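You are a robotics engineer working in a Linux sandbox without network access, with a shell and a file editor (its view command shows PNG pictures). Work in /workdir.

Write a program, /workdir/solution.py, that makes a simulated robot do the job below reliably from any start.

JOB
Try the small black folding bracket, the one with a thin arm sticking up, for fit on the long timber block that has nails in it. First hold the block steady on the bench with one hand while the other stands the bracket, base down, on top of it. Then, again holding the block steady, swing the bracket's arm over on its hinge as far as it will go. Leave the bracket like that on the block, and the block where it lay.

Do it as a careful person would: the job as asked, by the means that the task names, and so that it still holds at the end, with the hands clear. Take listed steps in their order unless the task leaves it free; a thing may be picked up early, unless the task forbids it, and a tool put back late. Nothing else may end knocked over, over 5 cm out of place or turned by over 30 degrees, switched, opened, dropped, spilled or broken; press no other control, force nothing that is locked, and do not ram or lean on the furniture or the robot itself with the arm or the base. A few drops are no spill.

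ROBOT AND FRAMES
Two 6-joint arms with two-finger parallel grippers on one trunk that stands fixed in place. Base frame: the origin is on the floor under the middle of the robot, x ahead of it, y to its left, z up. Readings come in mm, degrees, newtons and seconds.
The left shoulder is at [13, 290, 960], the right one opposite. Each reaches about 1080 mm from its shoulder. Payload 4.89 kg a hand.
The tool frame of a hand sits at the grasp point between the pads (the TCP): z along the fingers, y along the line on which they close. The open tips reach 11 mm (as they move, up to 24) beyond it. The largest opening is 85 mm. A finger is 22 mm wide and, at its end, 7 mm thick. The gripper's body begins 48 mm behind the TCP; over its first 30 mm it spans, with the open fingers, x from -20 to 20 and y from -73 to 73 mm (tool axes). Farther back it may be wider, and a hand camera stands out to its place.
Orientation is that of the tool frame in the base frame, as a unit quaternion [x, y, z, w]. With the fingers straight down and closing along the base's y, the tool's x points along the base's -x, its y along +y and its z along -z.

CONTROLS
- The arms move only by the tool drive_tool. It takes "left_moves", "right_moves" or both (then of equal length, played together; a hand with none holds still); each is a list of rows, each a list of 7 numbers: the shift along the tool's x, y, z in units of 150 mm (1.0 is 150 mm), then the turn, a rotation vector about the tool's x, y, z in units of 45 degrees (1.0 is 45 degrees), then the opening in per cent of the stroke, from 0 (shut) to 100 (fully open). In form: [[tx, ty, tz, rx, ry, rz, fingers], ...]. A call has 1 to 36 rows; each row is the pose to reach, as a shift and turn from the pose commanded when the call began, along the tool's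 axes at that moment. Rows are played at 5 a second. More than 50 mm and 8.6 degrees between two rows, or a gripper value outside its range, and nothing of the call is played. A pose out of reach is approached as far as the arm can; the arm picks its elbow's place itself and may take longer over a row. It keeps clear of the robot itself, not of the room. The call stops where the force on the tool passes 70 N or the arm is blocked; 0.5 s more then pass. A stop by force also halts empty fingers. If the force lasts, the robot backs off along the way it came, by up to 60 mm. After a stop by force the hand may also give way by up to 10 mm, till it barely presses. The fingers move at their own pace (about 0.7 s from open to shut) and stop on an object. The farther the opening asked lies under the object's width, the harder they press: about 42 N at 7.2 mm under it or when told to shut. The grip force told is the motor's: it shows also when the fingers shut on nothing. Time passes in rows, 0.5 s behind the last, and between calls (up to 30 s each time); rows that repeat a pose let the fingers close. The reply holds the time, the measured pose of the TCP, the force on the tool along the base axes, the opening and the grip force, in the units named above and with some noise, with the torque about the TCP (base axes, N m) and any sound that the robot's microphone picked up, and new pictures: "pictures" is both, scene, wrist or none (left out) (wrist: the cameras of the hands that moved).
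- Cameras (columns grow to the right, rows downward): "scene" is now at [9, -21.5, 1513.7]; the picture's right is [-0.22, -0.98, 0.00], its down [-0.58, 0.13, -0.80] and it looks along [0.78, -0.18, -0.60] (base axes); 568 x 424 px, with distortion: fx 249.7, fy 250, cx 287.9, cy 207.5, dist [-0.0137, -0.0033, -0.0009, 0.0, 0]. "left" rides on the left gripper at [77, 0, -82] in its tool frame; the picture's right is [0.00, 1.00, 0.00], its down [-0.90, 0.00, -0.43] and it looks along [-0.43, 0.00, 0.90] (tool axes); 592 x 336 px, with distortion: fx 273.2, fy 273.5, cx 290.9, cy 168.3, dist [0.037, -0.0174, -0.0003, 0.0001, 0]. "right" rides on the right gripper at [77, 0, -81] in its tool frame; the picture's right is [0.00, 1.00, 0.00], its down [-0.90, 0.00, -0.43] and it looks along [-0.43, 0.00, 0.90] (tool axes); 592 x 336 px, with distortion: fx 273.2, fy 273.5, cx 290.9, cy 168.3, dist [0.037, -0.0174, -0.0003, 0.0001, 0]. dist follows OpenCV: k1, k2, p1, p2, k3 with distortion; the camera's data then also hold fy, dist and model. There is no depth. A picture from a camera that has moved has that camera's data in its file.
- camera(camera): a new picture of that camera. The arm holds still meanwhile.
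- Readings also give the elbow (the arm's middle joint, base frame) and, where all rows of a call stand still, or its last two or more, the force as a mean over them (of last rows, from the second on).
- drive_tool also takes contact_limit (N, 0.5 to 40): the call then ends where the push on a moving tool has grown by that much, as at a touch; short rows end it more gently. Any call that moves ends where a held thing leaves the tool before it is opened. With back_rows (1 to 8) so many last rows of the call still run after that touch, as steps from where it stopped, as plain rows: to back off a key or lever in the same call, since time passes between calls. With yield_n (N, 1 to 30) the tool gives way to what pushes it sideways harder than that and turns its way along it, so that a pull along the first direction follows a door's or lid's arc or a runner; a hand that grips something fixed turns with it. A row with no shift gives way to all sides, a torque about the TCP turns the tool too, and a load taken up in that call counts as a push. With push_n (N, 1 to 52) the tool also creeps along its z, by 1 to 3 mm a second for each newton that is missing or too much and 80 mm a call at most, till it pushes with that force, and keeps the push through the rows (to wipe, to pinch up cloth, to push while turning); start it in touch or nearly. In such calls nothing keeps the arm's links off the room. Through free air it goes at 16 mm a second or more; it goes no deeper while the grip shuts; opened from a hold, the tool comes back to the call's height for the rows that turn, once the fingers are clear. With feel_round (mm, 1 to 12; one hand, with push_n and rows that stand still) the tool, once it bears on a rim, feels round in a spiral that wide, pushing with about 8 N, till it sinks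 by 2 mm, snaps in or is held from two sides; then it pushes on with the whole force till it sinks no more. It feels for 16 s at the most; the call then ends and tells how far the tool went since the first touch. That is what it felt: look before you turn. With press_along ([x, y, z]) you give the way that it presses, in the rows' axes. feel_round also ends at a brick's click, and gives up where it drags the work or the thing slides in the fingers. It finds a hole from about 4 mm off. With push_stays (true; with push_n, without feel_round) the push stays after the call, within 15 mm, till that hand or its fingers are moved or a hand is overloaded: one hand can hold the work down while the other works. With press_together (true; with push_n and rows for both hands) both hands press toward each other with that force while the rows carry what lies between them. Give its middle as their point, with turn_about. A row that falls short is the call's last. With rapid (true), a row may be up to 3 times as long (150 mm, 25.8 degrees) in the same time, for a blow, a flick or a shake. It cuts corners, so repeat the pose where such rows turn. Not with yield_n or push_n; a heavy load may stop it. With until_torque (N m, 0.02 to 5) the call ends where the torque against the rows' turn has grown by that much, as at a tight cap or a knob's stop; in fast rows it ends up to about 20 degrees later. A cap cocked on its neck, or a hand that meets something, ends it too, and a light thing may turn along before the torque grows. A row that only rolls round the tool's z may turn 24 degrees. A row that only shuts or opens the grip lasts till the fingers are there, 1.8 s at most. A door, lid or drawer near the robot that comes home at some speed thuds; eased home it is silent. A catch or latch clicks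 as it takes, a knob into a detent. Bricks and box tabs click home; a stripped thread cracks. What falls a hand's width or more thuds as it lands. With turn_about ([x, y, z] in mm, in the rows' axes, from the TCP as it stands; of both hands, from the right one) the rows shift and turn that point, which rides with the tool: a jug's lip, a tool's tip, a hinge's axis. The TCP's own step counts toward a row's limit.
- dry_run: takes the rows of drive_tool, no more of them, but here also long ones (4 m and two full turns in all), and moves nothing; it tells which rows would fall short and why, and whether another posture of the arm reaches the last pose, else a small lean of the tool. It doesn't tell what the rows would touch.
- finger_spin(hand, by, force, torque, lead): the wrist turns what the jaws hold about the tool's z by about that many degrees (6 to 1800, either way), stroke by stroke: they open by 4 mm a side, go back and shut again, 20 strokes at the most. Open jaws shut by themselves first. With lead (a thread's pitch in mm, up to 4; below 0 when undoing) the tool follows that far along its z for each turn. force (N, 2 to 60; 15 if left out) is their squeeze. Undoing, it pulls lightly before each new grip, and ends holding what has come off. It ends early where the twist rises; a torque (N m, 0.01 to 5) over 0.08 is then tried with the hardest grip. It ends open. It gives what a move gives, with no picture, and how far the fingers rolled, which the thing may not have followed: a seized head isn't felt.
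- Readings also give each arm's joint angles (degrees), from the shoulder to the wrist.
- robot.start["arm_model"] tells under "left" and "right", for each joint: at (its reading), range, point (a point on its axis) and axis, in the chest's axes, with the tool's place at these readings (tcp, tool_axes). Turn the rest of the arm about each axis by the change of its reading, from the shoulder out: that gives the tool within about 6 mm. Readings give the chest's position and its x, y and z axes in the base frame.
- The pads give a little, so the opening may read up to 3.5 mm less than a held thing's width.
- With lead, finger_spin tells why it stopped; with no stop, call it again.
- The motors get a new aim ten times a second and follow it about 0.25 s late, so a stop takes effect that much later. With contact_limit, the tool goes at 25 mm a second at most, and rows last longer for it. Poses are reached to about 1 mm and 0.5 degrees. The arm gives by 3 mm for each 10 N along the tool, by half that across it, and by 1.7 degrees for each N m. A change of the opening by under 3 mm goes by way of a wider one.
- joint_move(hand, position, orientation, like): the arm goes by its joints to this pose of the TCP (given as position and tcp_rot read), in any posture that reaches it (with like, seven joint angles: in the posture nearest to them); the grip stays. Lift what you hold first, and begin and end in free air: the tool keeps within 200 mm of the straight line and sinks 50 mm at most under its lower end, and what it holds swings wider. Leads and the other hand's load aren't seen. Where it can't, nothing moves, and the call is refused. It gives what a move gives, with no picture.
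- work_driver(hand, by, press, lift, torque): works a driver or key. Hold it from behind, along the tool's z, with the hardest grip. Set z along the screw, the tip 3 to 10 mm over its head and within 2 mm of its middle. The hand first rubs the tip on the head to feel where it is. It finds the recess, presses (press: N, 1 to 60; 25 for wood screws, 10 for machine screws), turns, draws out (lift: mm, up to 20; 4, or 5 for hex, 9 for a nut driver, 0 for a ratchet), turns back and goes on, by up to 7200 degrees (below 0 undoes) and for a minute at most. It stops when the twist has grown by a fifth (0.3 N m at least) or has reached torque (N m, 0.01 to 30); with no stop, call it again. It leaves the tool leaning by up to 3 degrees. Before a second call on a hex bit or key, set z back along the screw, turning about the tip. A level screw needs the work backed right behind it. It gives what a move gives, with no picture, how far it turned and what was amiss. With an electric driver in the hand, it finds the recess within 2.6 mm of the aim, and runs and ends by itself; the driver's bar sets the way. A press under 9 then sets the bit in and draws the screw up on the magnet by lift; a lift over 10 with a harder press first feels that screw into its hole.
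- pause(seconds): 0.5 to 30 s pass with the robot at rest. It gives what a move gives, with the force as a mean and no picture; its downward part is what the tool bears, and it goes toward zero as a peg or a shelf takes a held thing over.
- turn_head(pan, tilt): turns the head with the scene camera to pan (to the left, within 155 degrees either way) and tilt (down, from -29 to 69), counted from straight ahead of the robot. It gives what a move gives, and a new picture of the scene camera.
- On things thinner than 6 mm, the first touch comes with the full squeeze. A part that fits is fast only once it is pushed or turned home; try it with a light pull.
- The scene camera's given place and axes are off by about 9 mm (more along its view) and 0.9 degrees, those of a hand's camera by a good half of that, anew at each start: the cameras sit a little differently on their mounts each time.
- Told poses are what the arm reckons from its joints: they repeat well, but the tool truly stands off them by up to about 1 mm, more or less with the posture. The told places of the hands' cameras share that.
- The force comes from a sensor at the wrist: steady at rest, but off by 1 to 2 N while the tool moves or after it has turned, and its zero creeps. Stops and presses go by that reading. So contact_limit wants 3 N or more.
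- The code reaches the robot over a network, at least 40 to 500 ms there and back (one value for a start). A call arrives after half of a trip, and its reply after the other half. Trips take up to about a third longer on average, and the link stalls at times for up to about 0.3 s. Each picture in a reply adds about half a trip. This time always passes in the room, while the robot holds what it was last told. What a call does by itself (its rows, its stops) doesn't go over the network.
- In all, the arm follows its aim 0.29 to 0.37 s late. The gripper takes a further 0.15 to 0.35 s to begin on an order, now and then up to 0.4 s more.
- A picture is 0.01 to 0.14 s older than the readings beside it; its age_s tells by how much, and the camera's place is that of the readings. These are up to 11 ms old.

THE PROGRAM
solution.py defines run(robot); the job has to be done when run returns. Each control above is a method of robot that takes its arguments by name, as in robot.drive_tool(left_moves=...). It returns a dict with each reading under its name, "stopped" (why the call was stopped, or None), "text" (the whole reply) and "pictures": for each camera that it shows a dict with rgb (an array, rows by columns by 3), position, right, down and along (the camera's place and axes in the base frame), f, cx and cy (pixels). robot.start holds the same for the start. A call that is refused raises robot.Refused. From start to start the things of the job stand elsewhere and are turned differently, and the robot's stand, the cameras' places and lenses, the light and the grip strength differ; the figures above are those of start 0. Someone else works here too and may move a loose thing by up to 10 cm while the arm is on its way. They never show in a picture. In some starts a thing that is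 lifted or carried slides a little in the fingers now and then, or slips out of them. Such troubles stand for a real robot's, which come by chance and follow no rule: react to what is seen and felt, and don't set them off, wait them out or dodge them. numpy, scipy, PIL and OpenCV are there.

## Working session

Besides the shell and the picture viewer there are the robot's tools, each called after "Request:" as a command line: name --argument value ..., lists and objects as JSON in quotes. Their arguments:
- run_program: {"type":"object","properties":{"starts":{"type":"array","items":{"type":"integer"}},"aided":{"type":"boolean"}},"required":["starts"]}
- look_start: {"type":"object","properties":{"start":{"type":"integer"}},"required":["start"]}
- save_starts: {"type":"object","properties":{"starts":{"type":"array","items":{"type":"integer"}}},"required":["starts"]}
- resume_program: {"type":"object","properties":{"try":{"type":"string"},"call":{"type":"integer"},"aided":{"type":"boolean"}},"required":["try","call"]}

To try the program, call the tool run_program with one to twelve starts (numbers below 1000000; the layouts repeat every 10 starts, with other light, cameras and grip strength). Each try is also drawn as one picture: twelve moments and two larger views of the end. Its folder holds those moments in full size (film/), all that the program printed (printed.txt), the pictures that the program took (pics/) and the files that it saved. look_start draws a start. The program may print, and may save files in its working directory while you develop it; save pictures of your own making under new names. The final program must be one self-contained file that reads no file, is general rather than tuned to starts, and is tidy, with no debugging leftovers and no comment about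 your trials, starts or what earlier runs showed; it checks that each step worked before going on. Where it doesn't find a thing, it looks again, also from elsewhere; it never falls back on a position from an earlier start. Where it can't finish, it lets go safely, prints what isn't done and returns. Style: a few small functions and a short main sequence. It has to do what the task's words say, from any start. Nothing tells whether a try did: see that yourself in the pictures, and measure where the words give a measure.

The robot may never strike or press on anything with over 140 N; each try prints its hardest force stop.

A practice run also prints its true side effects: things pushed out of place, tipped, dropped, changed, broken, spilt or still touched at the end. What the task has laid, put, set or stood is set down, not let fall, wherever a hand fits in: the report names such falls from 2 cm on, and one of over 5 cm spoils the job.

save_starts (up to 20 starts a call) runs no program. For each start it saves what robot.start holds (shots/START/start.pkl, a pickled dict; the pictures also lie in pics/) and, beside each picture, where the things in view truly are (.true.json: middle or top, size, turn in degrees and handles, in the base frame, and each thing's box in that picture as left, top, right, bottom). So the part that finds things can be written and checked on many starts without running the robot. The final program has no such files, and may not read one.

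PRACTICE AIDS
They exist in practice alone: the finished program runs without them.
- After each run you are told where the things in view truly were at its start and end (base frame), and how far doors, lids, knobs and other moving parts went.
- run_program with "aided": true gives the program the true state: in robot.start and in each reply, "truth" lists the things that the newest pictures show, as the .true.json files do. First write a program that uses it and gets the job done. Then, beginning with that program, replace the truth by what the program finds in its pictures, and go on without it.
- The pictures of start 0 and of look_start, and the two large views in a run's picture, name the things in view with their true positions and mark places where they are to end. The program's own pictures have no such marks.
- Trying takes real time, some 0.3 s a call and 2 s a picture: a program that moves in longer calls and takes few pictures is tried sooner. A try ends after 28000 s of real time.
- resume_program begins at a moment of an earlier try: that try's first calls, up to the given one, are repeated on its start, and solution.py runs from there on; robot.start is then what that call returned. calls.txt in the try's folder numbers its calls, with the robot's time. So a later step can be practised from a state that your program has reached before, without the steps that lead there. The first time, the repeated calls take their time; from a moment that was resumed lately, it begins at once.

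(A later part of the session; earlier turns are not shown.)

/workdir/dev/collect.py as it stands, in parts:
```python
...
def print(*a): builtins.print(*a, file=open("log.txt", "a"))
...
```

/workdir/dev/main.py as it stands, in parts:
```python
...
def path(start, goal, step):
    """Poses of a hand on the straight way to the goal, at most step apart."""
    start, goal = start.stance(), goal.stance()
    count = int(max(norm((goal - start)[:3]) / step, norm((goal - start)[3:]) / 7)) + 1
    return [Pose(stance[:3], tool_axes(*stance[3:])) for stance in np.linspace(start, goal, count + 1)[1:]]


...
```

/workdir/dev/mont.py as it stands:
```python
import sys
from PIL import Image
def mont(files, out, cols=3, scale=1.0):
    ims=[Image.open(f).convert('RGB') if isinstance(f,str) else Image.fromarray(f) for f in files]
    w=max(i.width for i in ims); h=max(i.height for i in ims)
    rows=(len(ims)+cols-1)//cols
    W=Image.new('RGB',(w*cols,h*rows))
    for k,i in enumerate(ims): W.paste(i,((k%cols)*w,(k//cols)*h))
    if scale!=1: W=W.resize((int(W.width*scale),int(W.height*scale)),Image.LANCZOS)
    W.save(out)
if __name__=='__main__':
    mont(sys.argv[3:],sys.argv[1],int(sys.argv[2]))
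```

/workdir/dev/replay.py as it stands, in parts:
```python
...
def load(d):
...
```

Request:
run_program --starts '[101,103,104,106,108,112]' --aided true

```text
start 101: the program ran to its end; ended at 141 s after 44 calls; force stops 0; side effects: fold bracket tipped; fold bracket was dropped, not set down; picture: runs/025_start101/film.png
truly, at the start (base frame, mm): timber block middle [719.0, 83.0, 975.0], turned -94.0 degrees; folding bracket middle [806.0, -144.0, 958.0], turned -116.0 degrees; bracket arm middle [815.0, -124.0, 995.0], turned to 0.0 degrees (shut 0.0, open 55.0); beech dowel middle [720.0, 93.0, 1010.0], slid to 0.0 (shut 0.0, open 25.0); started nail middle [727.0, 183.0, 1017.0], slid to 0.0 (shut 0.0, open 28.0); rusty nail middle [712.0, -7.0, 998.0], slid to 0.0 (shut 0.0, open 30.0)
truly, at the end (base frame, mm): timber block middle [719.0, 83.0, 975.0], turned -95.0 degrees; folding bracket middle [807.0, -57.0, 956.0], turned -125.0 degrees; bracket arm middle [849.0, -61.0, 956.0], turned to 2.2 degrees (shut 0.0, open 55.0); started nail middle [727.0, 183.0, 1017.0], slid to 0.0 (shut 0.0, open 28.0); beech dowel middle [720.0, 93.0, 1010.0], slid to 0.0 (shut 0.0, open 25.0); broad plastic scraper middle [926.0, 248.0, 942.0], turned -87.0 degrees; orange flat screwdriver middle [930.0, 48.0, 953.0], turned -86.0 degrees; shaft handwheel middle [1050.0, 97.0, 1019.0], turned to -0.0 degrees (shut 0.0, open 360.0)
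truly, parts that move: bracket arm turns from 0 (shut) to 55 (open) degrees: 0 at the start, 0 to 2.2 on the way, 2.2 at the end; beech dowel slides from 0 (shut) to 25 (open) mm: 0 at the start, 0 to 0 on the way, 0 at the end; started nail slides from 0 (shut) to 28 (open) mm: 0 at the start, 0 to 0 on the way, 0 at the end; rusty nail slides from 0 (shut) to 30 (open) mm: 0 at the start, 0 to 0 on the way, 0 at the end; shaft handwheel turns from 0 (shut) to 360 (open) degrees: -0 at the start, -0 to -0 on the way, -0 at the end; gearbox cover slides from -1 (shut) to 1 (open) mm: 0 at the start, 0 to 0 on the way, 0 at the end; hex cover bolt turns from 0 (shut) to 180 (open) degrees: 0 at the start, 0 to 0 on the way, 0 at the end; socket cap screw turns from 0 (shut) to 360 (open) degrees: 0 at the start, 0 to 0 on the way, 0 at the end
harness: dropping 2 rows before the end of 9
The bracket lies on its side.
Not done: the bracket cannot be gripped where it lies, so it is neither on the block nor folded

start 103: the program ran to its end; ended at 248 s after 94 calls; force stops 0; side effects: none; picture: runs/025_start103/film.png
truly, at the start (base frame, mm): timber block middle [745.0, 36.0, 975.0], turned 91.0 degrees; folding bracket middle [653.0, -283.0, 958.0], turned 32.0 degrees; bracket arm middle [634.0, -295.0, 995.0], turned to 0.0 degrees (shut 0.0, open 55.0); started nail middle [746.0, -64.0, 1017.0], slid to 0.0 (shut 0.0, open 28.0); beech dowel middle [745.0, 26.0, 1010.0], slid to 0.0 (shut 0.0, open 25.0)
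truly, at the end (base frame, mm): timber block middle [745.0, 36.0, 975.0], turned 91.0 degrees; folding bracket middle [740.0, -25.0, 1028.0], turned 46.0 degrees; bracket arm middle [739.0, -25.0, 1035.0], turned to 55.0 degrees (shut 0.0, open 55.0); rusty nail middle [744.0, 126.0, 998.0], slid to 0.0 (shut 0.0, open 30.0); beech dowel middle [746.0, 26.0, 1010.0], slid to -0.0 (shut 0.0, open 25.0); started nail middle [747.0, -64.0, 1017.0], slid to 0.0 (shut 0.0, open 28.0); broad plastic scraper middle [876.0, 197.0, 942.0], turned -87.0 degrees; orange flat screwdriver middle [880.0, -2.0, 953.0], turned -86.0 degrees; shaft handwheel middle [1000.0, 47.0, 1019.0], turned to -0.0 degrees (shut 0.0, open 360.0); hex cover bolt middle [946.0, -182.0, 1037.0], turned to 0.0 degrees (shut 0.0, open 180.0)
truly, parts that move: bracket arm turns from 0 (shut) to 55 (open) degrees: 0 at the start, 0 to 55 on the way, 55 at the end; started nail slides from 0 (shut) to 28 (open) mm: 0 at the start, 0 to 0 on the way, 0 at the end; beech dowel slides from 0 (shut) to 25 (open) mm: 0 at the start, 0 to 0 on the way, -0 at the end; shaft handwheel turns from 0 (shut) to 360 (open) degrees: -0 at the start, -0 to -0 on the way, -0 at the end; hex cover bolt turns from 0 (shut) to 180 (open) degrees: 0 at the start, 0 to 0 on the way, 0 at the end; rusty nail slides from 0 (shut) to 30 (open) mm: 0 at the start, 0 to 0 on the way, 0 at the end; gearbox cover slides from -1 (shut) to 1 (open) mm: 0 at the start, 0 to 0 on the way, 0 at the end; filler pipe turns from 0 (shut) to 180 (open) degrees: 0 at the start, 0 to 0 on the way, 0 at the end
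harness: dropping 5 rows before the end of 11
The bracket lies on its side.
The bracket lies on its side.

start 104: the program ran to its end; ended at 568 s after 172 calls; force stops 0; side effects: none; picture: runs/025_start104/film.png
truly, at the start (base frame, mm): timber block middle [712.0, 244.0, 975.0], turned -81.0 degrees; folding bracket middle [781.0, -189.0, 958.0], turned 37.0 degrees; bracket arm middle [763.0, -202.0, 995.0], turned to 0.0 degrees (shut 0.0, open 55.0); beech dowel middle [711.0, 254.0, 1010.0], slid to 0.0 (shut 0.0, open 25.0); rusty nail middle [726.0, 155.0, 998.0], slid to 0.0 (shut 0.0, open 30.0); black combination spanner middle [876.0, -184.0, 942.0], turned -84.0 degrees; orange flat screwdriver middle [880.0, 48.0, 953.0], turned -86.0 degrees; broad plastic scraper middle [876.0, 247.0, 942.0], turned -87.0 degrees
truly, at the end (base frame, mm): timber block middle [712.0, 244.0, 975.0], turned -81.0 degrees; folding bracket middle [713.0, 198.0, 1028.0], turned 54.0 degrees; bracket arm middle [712.0, 198.0, 1035.0], turned to 55.0 degrees (shut 0.0, open 55.0); started nail middle [697.0, 343.0, 1017.0], slid to 0.0 (shut 0.0, open 28.0); beech dowel middle [711.0, 254.0, 1010.0], slid to 0.0 (shut 0.0, open 25.0); rusty nail middle [726.0, 155.0, 998.0], slid to -0.0 (shut 0.0, open 30.0); broad plastic scraper middle [876.0, 247.0, 942.0], turned -87.0 degrees; orange flat screwdriver middle [880.0, 48.0, 953.0], turned -86.0 degrees; microfibre cloth middle [1003.0, 497.0, 943.0], its own corners [[838.0, 666.0, 944.0], [835.0, 343.0, 943.0], [1158.0, 334.0, 944.0], [1161.0, 658.0, 943.0]], 100% lying open; shaft handwheel middle [1000.0, 97.0, 1019.0], turned to -0.0 degrees (shut 0.0, open 360.0)
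truly, parts that move: bracket arm turns from 0 (shut) to 55 (open) degrees: 0 at the start, 0 to 55 on the way, 55 at the end; beech dowel slides from 0 (shut) to 25 (open) mm: 0 at the start, 0 to 0 on the way, 0 at the end; rusty nail slides from 0 (shut) to 30 (open) mm: 0 at the start, 0 to 0 on the way, -0 at the end; started nail slides from 0 (shut) to 28 (open) mm: 0 at the start, 0 to 0 on the way, 0 at the end; shaft handwheel turns from 0 (shut) to 360 (open) degrees: -0 at the start, -0 to -0 on the way, -0 at the end; hex cover bolt turns from 0 (shut) to 180 (open) degrees: 0 at the start, 0 to 0 on the way, 0 at the end; socket cap screw turns from 0 (shut) to 360 (open) degrees: 0 at the start, 0 to 0 on the way, 0 at the end; gearbox cover slides from -1 (shut) to 1 (open) mm: 0 at the start, 0 to 0 on the way, 0 at the end
harness: dropping 5 rows before the end of 16
The bracket slipped out of the fingers.
The bracket slipped out of the fingers.
The bracket slipped out of the fingers.
The bracket slipped out of the fingers.
The bracket lies on its side.
The bracket lies on its side.
The bracket lies on its side.

start 106: the program ran to its end; ended at 132 s after 40 calls; force stops 0; side effects: fold bracket was dropped, not set down; picture: runs/025_start106/film.png
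truly, at the start (base frame, mm): timber block middle [666.0, 222.0, 975.0], turned -65.0 degrees; folding bracket middle [633.0, -78.0, 958.0], turned 131.0 degrees; bracket arm middle [648.0, -94.0, 995.0], turned to 0.0 degrees (shut 0.0, open 55.0); started nail middle [623.0, 312.0, 1017.0], slid to 0.0 (shut 0.0, open 28.0); beech dowel middle [662.0, 231.0, 1010.0], slid to 0.0 (shut 0.0, open 25.0); broad plastic scraper middle [826.0, 247.0, 942.0], turned -87.0 degrees
truly, at the end (base frame, mm): timber block middle [666.0, 222.0, 975.0], turned -65.0 degrees; folding bracket middle [676.0, 147.0, 1028.0], turned -129.0 degrees; bracket arm middle [688.0, 162.0, 1063.0], turned to 5.4 degrees (shut 0.0, open 55.0); started nail middle [623.0, 312.0, 1017.0], slid to 0.0 (shut 0.0, open 28.0); beech dowel middle [662.0, 231.0, 1010.0], slid to 0.0 (shut 0.0, open 25.0); rusty nail middle [705.0, 141.0, 998.0], slid to 0.0 (shut 0.0, open 30.0); broad plastic scraper middle [826.0, 247.0, 942.0], turned -87.0 degrees; orange flat screwdriver middle [830.0, 48.0, 953.0], turned -86.0 degrees; socket cap screw middle [898.0, -246.0, 1037.0], turned to 0.0 degrees (shut 0.0, open 360.0); shaft handwheel middle [950.0, 97.0, 1019.0], turned to -0.0 degrees (shut 0.0, open 360.0)
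truly, parts that move: bracket arm turns from 0 (shut) to 55 (open) degrees: 0 at the start, 0 to 5.4 on the way, 5.4 at the end; started nail slides from 0 (shut) to 28 (open) mm: 0 at the start, 0 to 0 on the way, 0 at the end; beech dowel slides from 0 (shut) to 25 (open) mm: 0 at the start, 0 to 0 on the way, 0 at the end; socket cap screw turns from 0 (shut) to 360 (open) degrees: 0 at the start, 0 to 0 on the way, 0 at the end; rusty nail slides from 0 (shut) to 30 (open) mm: 0 at the start, 0 to 0 on the way, 0 at the end; shaft handwheel turns from 0 (shut) to 360 (open) degrees: -0 at the start, -0 to -0 on the way, -0 at the end; gearbox cover slides from -1 (shut) to 1 (open) mm: 0 at the start, 0 to 0 on the way, 0 at the end; hex cover bolt turns from 0 (shut) to 180 (open) degrees: 0 at the start, 0 to 0 on the way, 0 at the end
harness: dropping 3 rows before the end of 18
The bracket lies on its side.
Not done: the bracket cannot be gripped where it lies, so it is neither on the block nor folded

start 108: the program ran to its end; ended at 745 s after 271 calls; force stops 0; side effects: none; picture: runs/025_start108/film.png
truly, at the start (base frame, mm): timber block middle [701.0, 261.0, 975.0], turned 62.0 degrees; folding bracket middle [636.0, -355.0, 958.0], turned -87.0 degrees; bracket arm middle [635.0, -333.0, 995.0], turned to 0.0 degrees (shut 0.0, open 55.0); started nail middle [653.0, 173.0, 1017.0], slid to 0.0 (shut 0.0, open 28.0); beech dowel middle [696.0, 252.0, 1010.0], slid to 0.0 (shut 0.0, open 25.0)
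truly, at the end (base frame, mm): timber block middle [701.0, 262.0, 975.0], turned 61.0 degrees; folding bracket middle [681.0, 215.0, 1028.0], turned -163.0 degrees; bracket arm middle [682.0, 215.0, 1035.0], turned to 55.0 degrees (shut 0.0, open 55.0); rusty nail middle [745.0, 341.0, 998.0], slid to 0.0 (shut 0.0, open 30.0); beech dowel middle [697.0, 253.0, 1010.0], slid to 0.0 (shut 0.0, open 25.0); started nail middle [654.0, 174.0, 1017.0], slid to 0.0 (shut 0.0, open 28.0); broad plastic scraper middle [876.0, 198.0, 942.0], turned -87.0 degrees; microfibre cloth middle [1003.0, 447.0, 943.0], its own corners [[837.0, 616.0, 944.0], [835.0, 293.0, 943.0], [1158.0, 284.0, 944.0], [1160.0, 608.0, 943.0]], 100% lying open; orange flat screwdriver middle [880.0, -2.0, 953.0], turned -86.0 degrees; shaft handwheel middle [1000.0, 47.0, 1019.0], turned to -0.0 degrees (shut 0.0, open 360.0)
truly, parts that move: bracket arm turns from 0 (shut) to 55 (open) degrees: 0 at the start, 0 to 55 on the way, 55 at the end; started nail slides from 0 (shut) to 28 (open) mm: 0 at the start, 0 to 0 on the way, 0 at the end; beech dowel slides from 0 (shut) to 25 (open) mm: 0 at the start, 0 to 0 on the way, 0 at the end; rusty nail slides from 0 (shut) to 30 (open) mm: 0 at the start, 0 to 0 on the way, 0 at the end; shaft handwheel turns from 0 (shut) to 360 (open) degrees: -0 at the start, -0 to -0 on the way, -0 at the end; socket cap screw turns from 0 (shut) to 360 (open) degrees: 0 at the start, 0 to 0 on the way, 0 at the end; hex cover bolt turns from 0 (shut) to 180 (open) degrees: 0 at the start, 0 to 0 on the way, 0 at the end; gearbox cover slides from -1 (shut) to 1 (open) mm: 0 at the start, 0 to 0 on the way, 0 at the end
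The bracket lies on its side.
The bracket was not gripped; looking again.
The bracket lies on its side.
The bracket was not gripped; looking again.
The bracket lies on its side.
The bracket was not gripped; looking again.
The bracket lies on its side.
The bracket was not gripped; looking again.
The bracket lies on its side.
The bracket was not gripped; looking again.
The bracket lies on its side.
The bracket was not gripped; looking again.
The bracket lies on its side.
The bracket was not gripped; looking again.
The bracket lies on its side.
The bracket was not gripped; looking again.
The bracket lies on its side.
The bracket was not gripped; looking again.
The bracket lies on its side.
The bracket lies on its side.
The bracket slipped out of the fingers.
The bracket slipped out of the fingers.

start 112: the program ran to its end; ended at 231 s after 46 calls; force stops 0; side effects: fold bracket tipped; fold bracket on the floor; fold bracket was dropped, not set down; picture: runs/025_start112/film.png
truly, at the start (base frame, mm): timber block middle [636.0, 166.0, 975.0], turned 101.0 degrees; folding bracket middle [703.0, -189.0, 958.0], turned -56.0 degrees; bracket arm middle [690.0, -171.0, 995.0], turned to 0.0 degrees (shut 0.0, open 55.0); beech dowel middle [638.0, 156.0, 1010.0], slid to 0.0 (shut 0.0, open 25.0); started nail middle [654.0, 68.0, 1017.0], slid to 0.0 (shut 0.0, open 28.0); rusty nail middle [619.0, 254.0, 998.0], slid to 0.0 (shut 0.0, open 30.0)
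truly, at the end (base frame, mm): timber block middle [636.0, 166.0, 975.0], turned 101.0 degrees; rusty nail middle [620.0, 254.0, 998.0], slid to 0.0 (shut 0.0, open 30.0); beech dowel middle [638.0, 156.0, 1010.0], slid to 0.0 (shut 0.0, open 25.0); started nail middle [655.0, 68.0, 1017.0], slid to 0.2 (shut 0.0, open 28.0); broad plastic scraper middle [826.0, 248.0, 942.0], turned -87.0 degrees; orange flat screwdriver middle [830.0, 48.0, 953.0], turned -86.0 degrees; shaft handwheel middle [950.0, 97.0, 1019.0], turned to -0.0 degrees (shut 0.0, open 360.0); socket cap screw middle [898.0, -246.0, 1037.0], turned to 0.0 degrees (shut 0.0, open 360.0)
truly, parts that move: bracket arm turns from 0 (shut) to 55 (open) degrees: 0 at the start, 0 to 53.6 on the way, 53.6 at the end; beech dowel slides from 0 (shut) to 25 (open) mm: 0 at the start, 0 to 0 on the way, 0 at the end; started nail slides from 0 (shut) to 28 (open) mm: 0 at the start, 0 to 0.2 on the way, 0.2 at the end; rusty nail slides from 0 (shut) to 30 (open) mm: 0 at the start, 0 to 0 on the way, 0 at the end; socket cap screw turns from 0 (shut) to 360 (open) degrees: 0 at the start, 0 to 0 on the way, 0 at the end; shaft handwheel turns from 0 (shut) to 360 (open) degrees: -0 at the start, -0 to -0 on the way, -0 at the end; gearbox cover slides from -1 (shut) to 1 (open) mm: 0 at the start, 0 to 0 on the way, 0 at the end; filler pipe turns from 0 (shut) to 180 (open) degrees: 0 at the start, 0 to 0 on the way, 0 at the end
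harness: dropping 2 rows before the end of 16
Not done: the bracket is not to be seen, so it is neither on the block nor folded
```

```bash
cd /workdir; python3 dev/story.py '025_*' | cut -c1-2200; cat > /tmp/v.py <<'E'
import sys; sys.path.insert(0,'/workdir/dev')
from replay import *
ims=[]
for s in(101,106):
    V,b=load(f'025_start{s}'); ks=[i for i in V if i>32]; print(s,ks); ims+=[V[i].rgb.astype(np.uint8) for i in ks[-2:]]
V,b=load('025_start108'); ks=[i for i in V if i>32]; print(ks[:8]); ims+=[V[i].rgb.astype(np.uint8) for i in ks[1:3]]
mont(ims,'/workdir/m1.png',2)
E
python3 /tmp/v.py
```

```text
025_start101 20 find [806,-144,958]y-116 t0 f0.0 | 28 grip 8.1 | 35 find [807,-57,956]y-125 t90 f2.2
025_start103 20 find [653,-283,958]y32 t0 f0.0 | 28 grip 8.1 | 35 find [721,-165,956]y29 t90 f3.4 | 44 grip 34.4 | 52 find [737,-377,956]y-26 t90 f3.4 | 59 grip 24.5 | 60 tip_up SHORT | 62 tip_up SHORT | 64 find [739,-349,958]y-24 t0 f0.0 | 72 grip 8.1 | 84 find/close_view [739,-25,1028]y46 t0 f0.0 | 91 find/close_view [740,-24,1028]y46 t0 f55.0
025_start104 20 find [781,-189,958]y37 t0 f0.0 | 28 grip 8.1 | 31 carry STOP 10 (right hand): the held thing left the tool; the comm | 35 find [769,-87,958]y42 t0 f13.2 | 43 grip 8.1 | 44 carry/bring STOP 6 (right hand): the held thing left the tool; the comma | 48 find [772,-82,958]y40 t0 f1.5 | 56 grip 8.1 | 61 find [773,-74,958]y38 t0 f7.1 | 69 grip 8.1 | 74 carry/bring STOP 11 (right hand): the held thing left the tool; the comm | 78 find [753,41,958]y45 t0 f10.5 | 86 grip 8.1 | 87 carry/bring STOP 6 (right hand): the held thing left the tool; the comma | 91 find [801,37,956]y38 t90 f10.3 | 103 grip 28.1 | 104 fetch STOP 6 (right hand): the held thing left the tool; the comma | 108 find [801,40,956]y35 t90 f10.6 | 120 grip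 28.1 | 128 find [706,-170,956]y-31 t90 f10.7 | 135 grip 23.9 | 136 tip_up SHORT | 138 tip_up SHORT | 140 find [725,-136,958]y-32 t0 f13.3 | 148 grip 8.1 | 162 find/close_view [713,198,1028]y54 t0 f4.3 | 169 find/close_view [713,198,1028]y54 t0 f55.0
025_start106 20 find [633,-78,958]y131 t0 f0.0 | 28 grip 8.1 | 35 find [677,147,1028]y-129 t0 f4.8 | 37 find/close_view [676,147,1028]y-129 t0 f5.1
025_start108 20 find [636,-355,958]y-87 t0 f0.0 | 28 grip 8.1 | 33 find [676,-358,956]y-101 t90 f8.4 | 157 find [677,-358,956]y-100 t90 f8.4 | 195 grip 24.8 | 202 find [713,-148,956]y-132 t90 f7.5 | 209 grip 24.4 | 214 find [690,-126,958]y-133 t0 f6.9 | 222 grip 8.1 | 227 find [684,-131,958]y-133 t0 f14.5 | 235 grip 8.1 | 236 carry/bring STOP 6 (right hand): the held thing left the tool; the comma | 240 find [684,-132,958]y-132 t0 f5.1 | 248 grip 8.1 | 260 find/close_view [681,215,1028]y-164 t0 f0.0 | 268 find/close_view [681,215,1028]y-163 t0 f55.0
025_start112 20 find [703,-189,958]y-56 t0 f0.0 | 28 grip 7.9 | 35 find [372,23,16]y126 t90 f53.6 | 36 find SHORT
101 [35, 37]
106 [35, 37]
[33, 35, 39, 41, 45, 47, 52, 54]
```

View /workdir/m1.png

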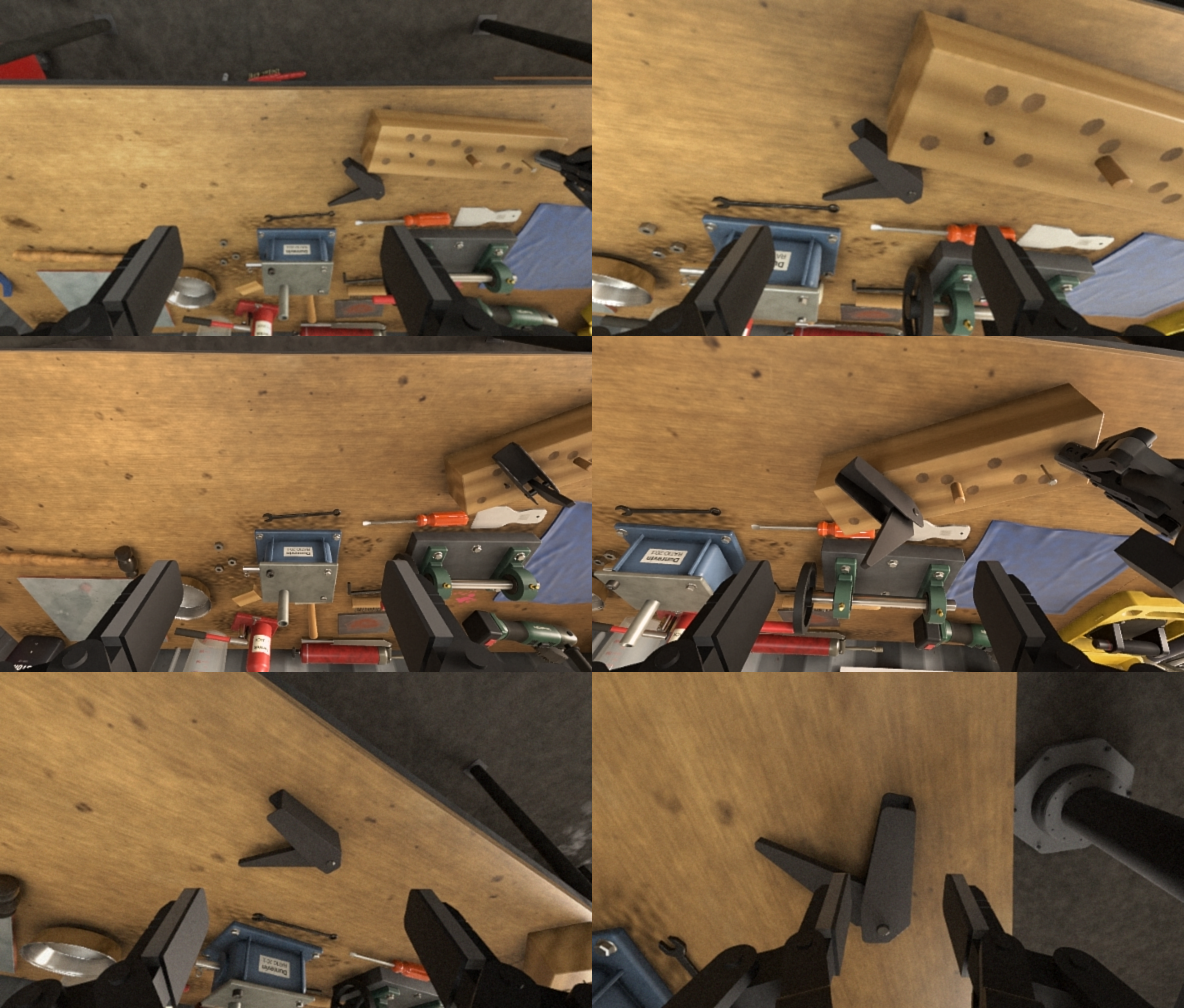

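```bash
cd /workdir; wc -l dev/main.py; sed -n 1,330p dev/main.py
```

```text
796 dev/main.py
"""Stand the folding bracket on the timber block and fold its arm, while the other hand holds the block down.

The hand cameras find the block by the round marks on its top, and the bracket by its black outline.
Lengths are in mm, angles in degrees. A hand at a heading and a lean has its fingers pointing down, tipped
by lean towards the heading, and closing across the heading.
"""
from dataclasses import dataclass, replace
from itertools import islice, product

import cv2
import numpy as np
from numpy.linalg import norm
from scipy.optimize import least_squares
from scipy.spatial import cKDTree
from scipy.spatial.transform import Rotation

UP = np.array([0.0, 0.0, 1.0])
BENCH = 940.0
TRIES = 4
PICKS = 20

# The block, from the middle of its top: its marks, the clear spots between its nails and its dowel,
# and boxes (middle, half size) that hold it and them.
BLOCK_HEIGHT = 70.0
MARKS = np.array([(-104.4, 22.6, 0), (-79.0, 14.3, 0), (-53.5, -18.2, 0), (-27.2, 13.9, 0), (-2.7, -11.8, 0),
                  (23.5, -22.9, 0), (49.4, 16.7, 0), (74.6, -28.2, 0), (100.0, -27.4, 0), (125.7, 18.5, 0)])
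CLEAR_SPOTS = np.array([(-56.0, 0, 0), (41.0, 0, 0)])
BOXES = np.array([((0, 0, -35), (150, 45, 35)), *(((x, 0, 15), (7, 7, 15)) for x in (-101, -11, 89))])

# The bracket, from under its base, with x the way that the arm folds: (x, z) profile and y span of each part.
WALL = [(-36.4, 0), (51.3, 0), (54.2, 19), (-21.5, 35.4), (-54, 35.4), (-54, 16.5)]
PARTS = [([(-52, 40), (-50, 16), (-40, 9), (-22, 10), (12, 116), (5.7, 116)], (-4, 4)),
         (WALL, (-16, -14)), (WALL, (14, 16)),
         ([(-36.4, 0), (51.3, 0), (51.3, 2), (-36.4, 2)], (-16, 16)),
         ([(-43.4, 16.6), (-36.6, 16.6), (-36.6, 23.4), (-43.4, 23.4)], (-16, 16))]
PIVOT = np.array([-40.0, 0, 20])
HALF_WIDTH = 16.0
BASE_MIDDLE = np.array([7.5, 0, 0])
BASE_GRIPS = np.array([(30.0, 0, 12), (8, 0, 14), (45, 0, 10)])
ARM_GRIP, ARM_TIP = np.array([(-11.0, 0, 80), (9, 0, 116)])
BACK_EDGE = np.array([(-26.7, 0, 73.5), (-13.4, 0, 91.0)])
FULL_FOLD = 55.0

# How far a guess of the bracket's pose may be off: along, across, up, roll, pitch, yaw, fold.
RESTING = np.array([10, 10, 0.7, 0.1, 0.1, 10, 5])
IN_HAND = np.array([8, 1.5, 8, 0.5, 5, 0.5, 5])

# How well a picture has to agree with the bracket's outline: to find it, to search no further, to grip it.
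LIKELY, CERTAIN, STILL_THERE = 0.68, 0.93, 0.55

# The hand, in tool axes: its shut fingertips, points on its half open fingers, and its camera.
TIP_REACH, TIP_HALF_WIDTH = 24.0, 11.0
HALF_OPEN = 50
FINGERS = np.array([*product((-11, 0, 11), (-28, -18, 18, 28), (20, 5, -10)),
                    *product((-20, 0, 20), (-52, -35, 35, 52), (-22, -45))], float)
CAMERA, CAMERA_AXIS = np.array([77.0, 0, -81]), np.array([-0.43, 0, 0.903])

# Where to search from (place, heading, lean), and views of the block (mm left of its middle, swing, lean, distance).
LOOKOUTS = {"left": [((560, 210, 1330), 0, 10), ((560, 80, 1280), 0, 10),
                     ((560, 380, 1280), -20, 10), ((470, 200, 1250), 0, 5)],
            "right": [((560, -210, 1330), 0, 10), ((560, -400, 1280), 0, 10),
                      ((560, -80, 1280), 30, 10), ((450, -250, 1280), 0, 5)]}
BLOCK_VIEWS = {"left": [(40, -40, 15, 300), (110, -20, 10, 230), (127, 0, 0, 190)],
               "right": [(-40, 60, 15, 300), (-50, 35, 20, 300), (-70, 10, 25, 240)]}


class NotDone(Exception):
    pass


# ---------------------------------------------------------------- geometry

def unit(heading):
    return np.array([np.cos(np.radians(heading)), np.sin(np.radians(heading)), 0.0])


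def bearing(vector):
    return np.degrees(np.arctan2(vector[1], vector[0]))


def wrap(angle, period=360):
    return (angle + period / 2) % period - period / 2


def turn(rotation_vector):
    return Rotation.from_rotvec(rotation_vector, degrees=True)


def tool_axes(heading, lean, roll=0):
    return Rotation.from_euler("ZXY", [heading, roll, 180 - lean], degrees=True)


@dataclass
class Pose:
    """Where a hand, the block or the bracket is; fold is the angle of the bracket's hinge."""

    origin: np.ndarray
    rotation: Rotation
    fold: float = 0.0

    def __mul__(self, other):
        return Pose(self.at(other.origin), self.rotation * other.rotation, other.fold)

    def inverse(self):
        return Pose(-self.rotation.inv().apply(self.origin), self.rotation.inv())

    def at(self, points):
        return self.rotation.apply(points) + self.origin

    def on_arm(self, points):
        return self.at(turn([0, self.fold, 0]).apply(points - PIVOT) + PIVOT)

    def heading(self):
        return bearing(self.rotation.apply([1, 0, 0]))

    def upright(self):
        return self.rotation.apply(UP)[2] > 0.7

    def shifted(self, offset):
        return replace(self, origin=self.origin + offset)

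    def at_height(self, height):
        return self.shifted((height - self.origin[2]) * UP)

    def stance(self):
        """For a hand: its x, y, z, heading, lean and roll."""
        heading, roll, pitch = self.rotation.as_euler("ZXY", degrees=True)
        return np.array([*self.origin, heading, wrap(180 - pitch), roll])


def aim(place, heading, lean, reach=0):
    """The pose of a hand at this heading and lean, with the place so far ahead of its grasp point."""
    axes = tool_axes(heading, lean)
    return Pose(place - axes.apply(reach * UP), axes)


def path(start, goal, step):
    """Poses of a hand on the straight way to the goal, at most step apart."""
    start, goal = start.stance(), goal.stance()
    count = int(max(norm((goal - start)[:3]) / step, norm((goal - start)[3:]) / 7)) + 1
    return [Pose(stance[:3], tool_axes(*stance[3:])) for stance in np.linspace(start, goal, count + 1)[1:]]


# ---------------------------------------------------------------- pictures

def sample(image, pixels):
    if not pixels.size:
        return np.zeros(pixels.shape[:-1] + image.shape[2:])
    return cv2.remap(image, pixels.astype(np.float32), None, cv2.INTER_LINEAR, borderMode=cv2.BORDER_REPLICATE)


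def blur(image, sigma):
    return cv2.GaussianBlur(image, (0, 0), sigma)


def peaks(score, allowed, size, most):
    rows, cols = np.nonzero(allowed & (score == cv2.dilate(score, np.ones((size, size)))))
    best = np.argsort(-score[rows, cols])[:most]
    return rows[best], cols[best]


class View:
    """A hand camera's picture; mount is the running correction (shift, turn) of that camera's told place."""

    def __init__(self, picture, opening, mount):
        self.told, self.opening, self.mount = picture, opening, mount
        self.rgb = picture["rgb"].astype(np.float32)
        self.light = blur(2 * self.rgb.max(-1) - self.rgb.min(-1), 0.7)
        logs = np.log(blur(self.rgb, 0.7) + 10)
        self.tone = np.dstack([logs.max(-1), logs[..., 0] - logs[..., 2]])

    def frame(self):
        axes = np.array([self.told[name] for name in ("right", "down", "along")])
        return self.told["position"] + self.mount[:3] @ axes, turn(self.mount[3:]).as_matrix() @ axes

    def project(self, points):
        position, axes = self.frame()
        x, y, z = np.moveaxis((points - position) @ axes.T, -1, 0)
        x, y = (np.clip(c / np.maximum(z, 1), -1.6, 1.6) for c in (x, y))
        k1, k2, p1, p2, k3 = self.told["dist"]
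        r2 = x * x + y * y
        gain = 1 + r2 * (k1 + r2 * (k2 + r2 * k3))
        u = x * gain + 2 * p1 * x * y + p2 * (r2 + 2 * x * x)
        v = y * gain + 2 * p2 * x * y + p1 * (r2 + 2 * y * y)
        return np.stack([self.told["f"] * u + self.told["cx"], self.told["fy"] * v + self.told["cy"]], -1)

    def shows(self, pixels):
        """Which pixels lie in the picture and clear of the hand's own fingers."""
        u, v = np.moveaxis(pixels, -1, 0)
        height, width = self.light.shape
        beside = np.abs(u - self.told["cx"]) / self.told["f"] > (self.opening / 2 - 6) / 125
        low = (v - self.told["cy"]) / self.told["fy"] > 0.1
        return (u > 2) & (u < width - 3) & (v > 2) & (v < height - 3) & ~(beside & low)

    def plane(self, height, step):
        """A square grid of points at this height, around what the camera looks at."""
        position, axes = self.frame()
        reach = (position[2] - height) / -axes[2, 2]
        span = np.arange(-1.2 * reach, 1.2 * reach, step)
        x, y = np.meshgrid(span, span)
        return position + reach * axes[2] + np.stack([x, y, 0 * x], -1)


# ---------------------------------------------------------------- seeing the block

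def round_marks(view, height, step=1.5):
    """Places, at this height, of dark spots that are the size of the block's marks and have wood around them."""
    grid = view.plane(height, step)
    pixels = view.project(grid)
    red, green, blue = np.moveaxis(np.log(sample(view.rgb, pixels) + 10), -1, 0)
    dy, dx = np.gradient(blur((red + green - blue) / 2, 4.5 / step))
    (dyy, dxy), dxx = np.gradient(dy), np.gradient(dx, axis=1)
    roundness = (dxx + dyy) / 2 - np.hypot((dxx - dyy) / 2, dxy)
    wood = (blur(red - blue, 1) > 0.15) & (green > blue) & (red > green) & (red - green < 0.6)
    inside = ((pixels > 0) & (pixels < view.rgb.shape[1::-1])).all(-1)
    allowed = cv2.erode(np.uint8(inside & wood), np.ones((11, 11)), borderValue=0) > 0
    at = peaks(roundness, allowed & (roundness > 0.002), 7, 60)
    curvature = np.moveaxis(np.array([[dxx[at], dxy[at]], [dxy[at], dyy[at]]]), -1, 0)
    places = grid[at]
    places[:, :2] -= step * np.linalg.solve(curvature, np.stack([dx[at], dy[at]], -1)[..., None])[..., 0]
    return places


def sight_block(view, top):
    """The block's pose by one view, the marks that were found and their pixels; None if it doesn't show."""
    places = round_marks(view, top)
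    spots, marks = places[:, 0] + 1j * places[:, 1], MARKS[:, 0] + 1j * MARKS[:, 1]
    a, b = np.nonzero(np.triu(np.abs(marks[:, None] - marks) > 50))
    ratio = (spots[:, None] - spots)[..., None] / (marks[a] - marks[b])
    spot, _, pair = pairs = np.nonzero(np.abs(np.abs(ratio) - 1) < 0.06)
    if not len(spot):
        return None
    trials = spots[spot, None] + ratio[pairs][:, None] * (marks - marks[a[pair], None])
    miss, nearest = cKDTree(places[:, :2]).query(np.stack([trials.real, trials.imag], -1))
    best = np.minimum(miss, 4).sum(1).argmin()
    found = miss[best] < 3.5
    if found.sum() < 6:
        return None
    rotation = turn(np.angle(ratio[pairs][best], deg=True) * UP)
    seen = places[nearest[best, found]]
    return Pose((seen - rotation.apply(MARKS[found])).mean(0), rotation), MARKS[found], view.project(seen)


def fit_block(views, top, top_doubt):
    """The block's pose by one camera's views, fitted along with that camera's mount; None if they disagree."""
    sightings = [(view, *sighting) for view in views if (sighting := sight_block(view, top))]
    if len(sightings) < 2:
        return None
    mount, guess = views[0].mount, sightings[-1][1]

    def misses(p):
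        mount[:] = p[4:]
        pose = Pose(p[:3], turn(p[3] * UP))
        return np.concatenate([view.project(pose.at(marks)) - pixels for view, _, marks, pixels in sightings]).ravel()

    def errors(p):
        return np.concatenate([misses(p) / 0.6, [(p[2] - top) / top_doubt], p[4:] / [3.5, 3.5, 7, 0.5, 0.5, 0.5]])

    p = least_squares(errors, [*guess.origin, guess.heading(), *mount], loss="soft_l1", f_scale=1.5).x
    if np.std(misses(p)) > 1.5:
        mount[:] = 0
        return None
    return Pose(p[:3], turn(p[3] * UP))


# ---------------------------------------------------------------- seeing the bracket

def bracket_corners(pose):
    arm, *base = (np.array([(x, y, z) for x, z in profile for y in span], float) for profile, span in PARTS)
    return [pose.on_arm(arm), *map(pose.at, base)]


def outline(view, pose):
    """Points on the bracket's silhouette, as weights of its corners, with their pixels and outward normals."""
    corners = [view.project(part) for part in bracket_corners(pose)]
    flat, first, sides = np.concatenate(corners), 0, []
    for part in corners:
        a = cv2.convexHull(part.astype(np.float32), returnPoints=False)[:, 0] + first
        b = np.roll(a, -1)
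        along = flat[b] - flat[a]
        length = norm(along, axis=1) + 1e-9
        sides.append((a, b, length, along[:, ::-1] * [1, -1] / length[:, None]))
        first += len(part)
    a, b, length, normals = map(np.concatenate, zip(*sides))
    counts = (length / max(2.5, length.sum() / 300) + 0.3).astype(int)
    side = np.repeat(np.arange(len(a)), counts)
    share = ((np.arange(len(side)) - (counts.cumsum() - counts)[side] + 0.5) / counts[side])[:, None]
    weights = np.eye(len(flat))[a[side]] * (1 - share) + np.eye(len(flat))[b[side]] * share
    pixels, normals = weights @ flat, normals[side]
    keep = np.ones(len(side), bool)
    for start, _, _, outward in sides:
        for gap in (0.5, 3):
            keep &= ((pixels + gap * normals) @ outward.T > (flat[start] * outward).sum(1)).any(1)
    return weights[keep], pixels[keep], normals[keep]


def contrast(view, pixels, normals, gap):
    """From 0 to 1: how plainly it is lighter and warmer outside these points than inside, where it isn't blue."""
    inner, outer = (sample(view.tone, pixels + way * gap * normals) for way in (-1, 1))
    lighter, warmer = np.moveaxis(outer - inner, -1, 0)
    return np.clip(lighter + 3 * np.maximum(warmer, 0), 0, 1) * (warmer < 0.55) * view.shows(pixels)


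def agreement(view, pose, share=1.0):
    """From 0 to 1: how well the picture bears out the bracket's outline, of which this share has to show."""
    _, pixels, normals = outline(view, pose)
    return contrast(view, pixels[None], normals, 2).sum() / max(view.shows(pixels).sum(), share * len(pixels), 1)


def evidence(view, pose):
    """How much of the picture's edges this pose accounts for, less the outline that meets none."""
    _, pixels, normals = outline(view, pose)
    return (contrast(view, pixels[None], normals, 2) - 0.35 * view.shows(pixels)).sum()


def amid_wood(view, pose):
    _, pixels, normals = outline(view, pose)
    return np.median(sample(view.tone, pixels[None] + 6 * normals)[..., 1]) > 0.3


def edges(view, pose, reach):
    """For each outline point in view, the strongest dark-to-light step within reach pixels."""
    weights, pixels, normals = outline(view, pose)
    steps = np.arange(-reach - 1, reach + 1.1, 0.25)
    profile = sample(view.light, pixels[:, None] + steps[:, None] * normals[:, None])
    rise, steps = profile[:, 8:] - profile[:, :-8], steps[4:-4]
    best = (rise / (profile[:, :-8] + 150) * np.exp(-0.5 * (steps / reach) ** 2)).argmax(1)
    near = np.maximum(rise, 0) ** 2 * (np.abs(steps - steps[best, None]) < 1.6) + 1e-9
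    pixels = pixels + normals * ((near @ steps) / near.sum(1))[:, None]
    good = view.shows(pixels) & (rise.max(1) > 12)
```

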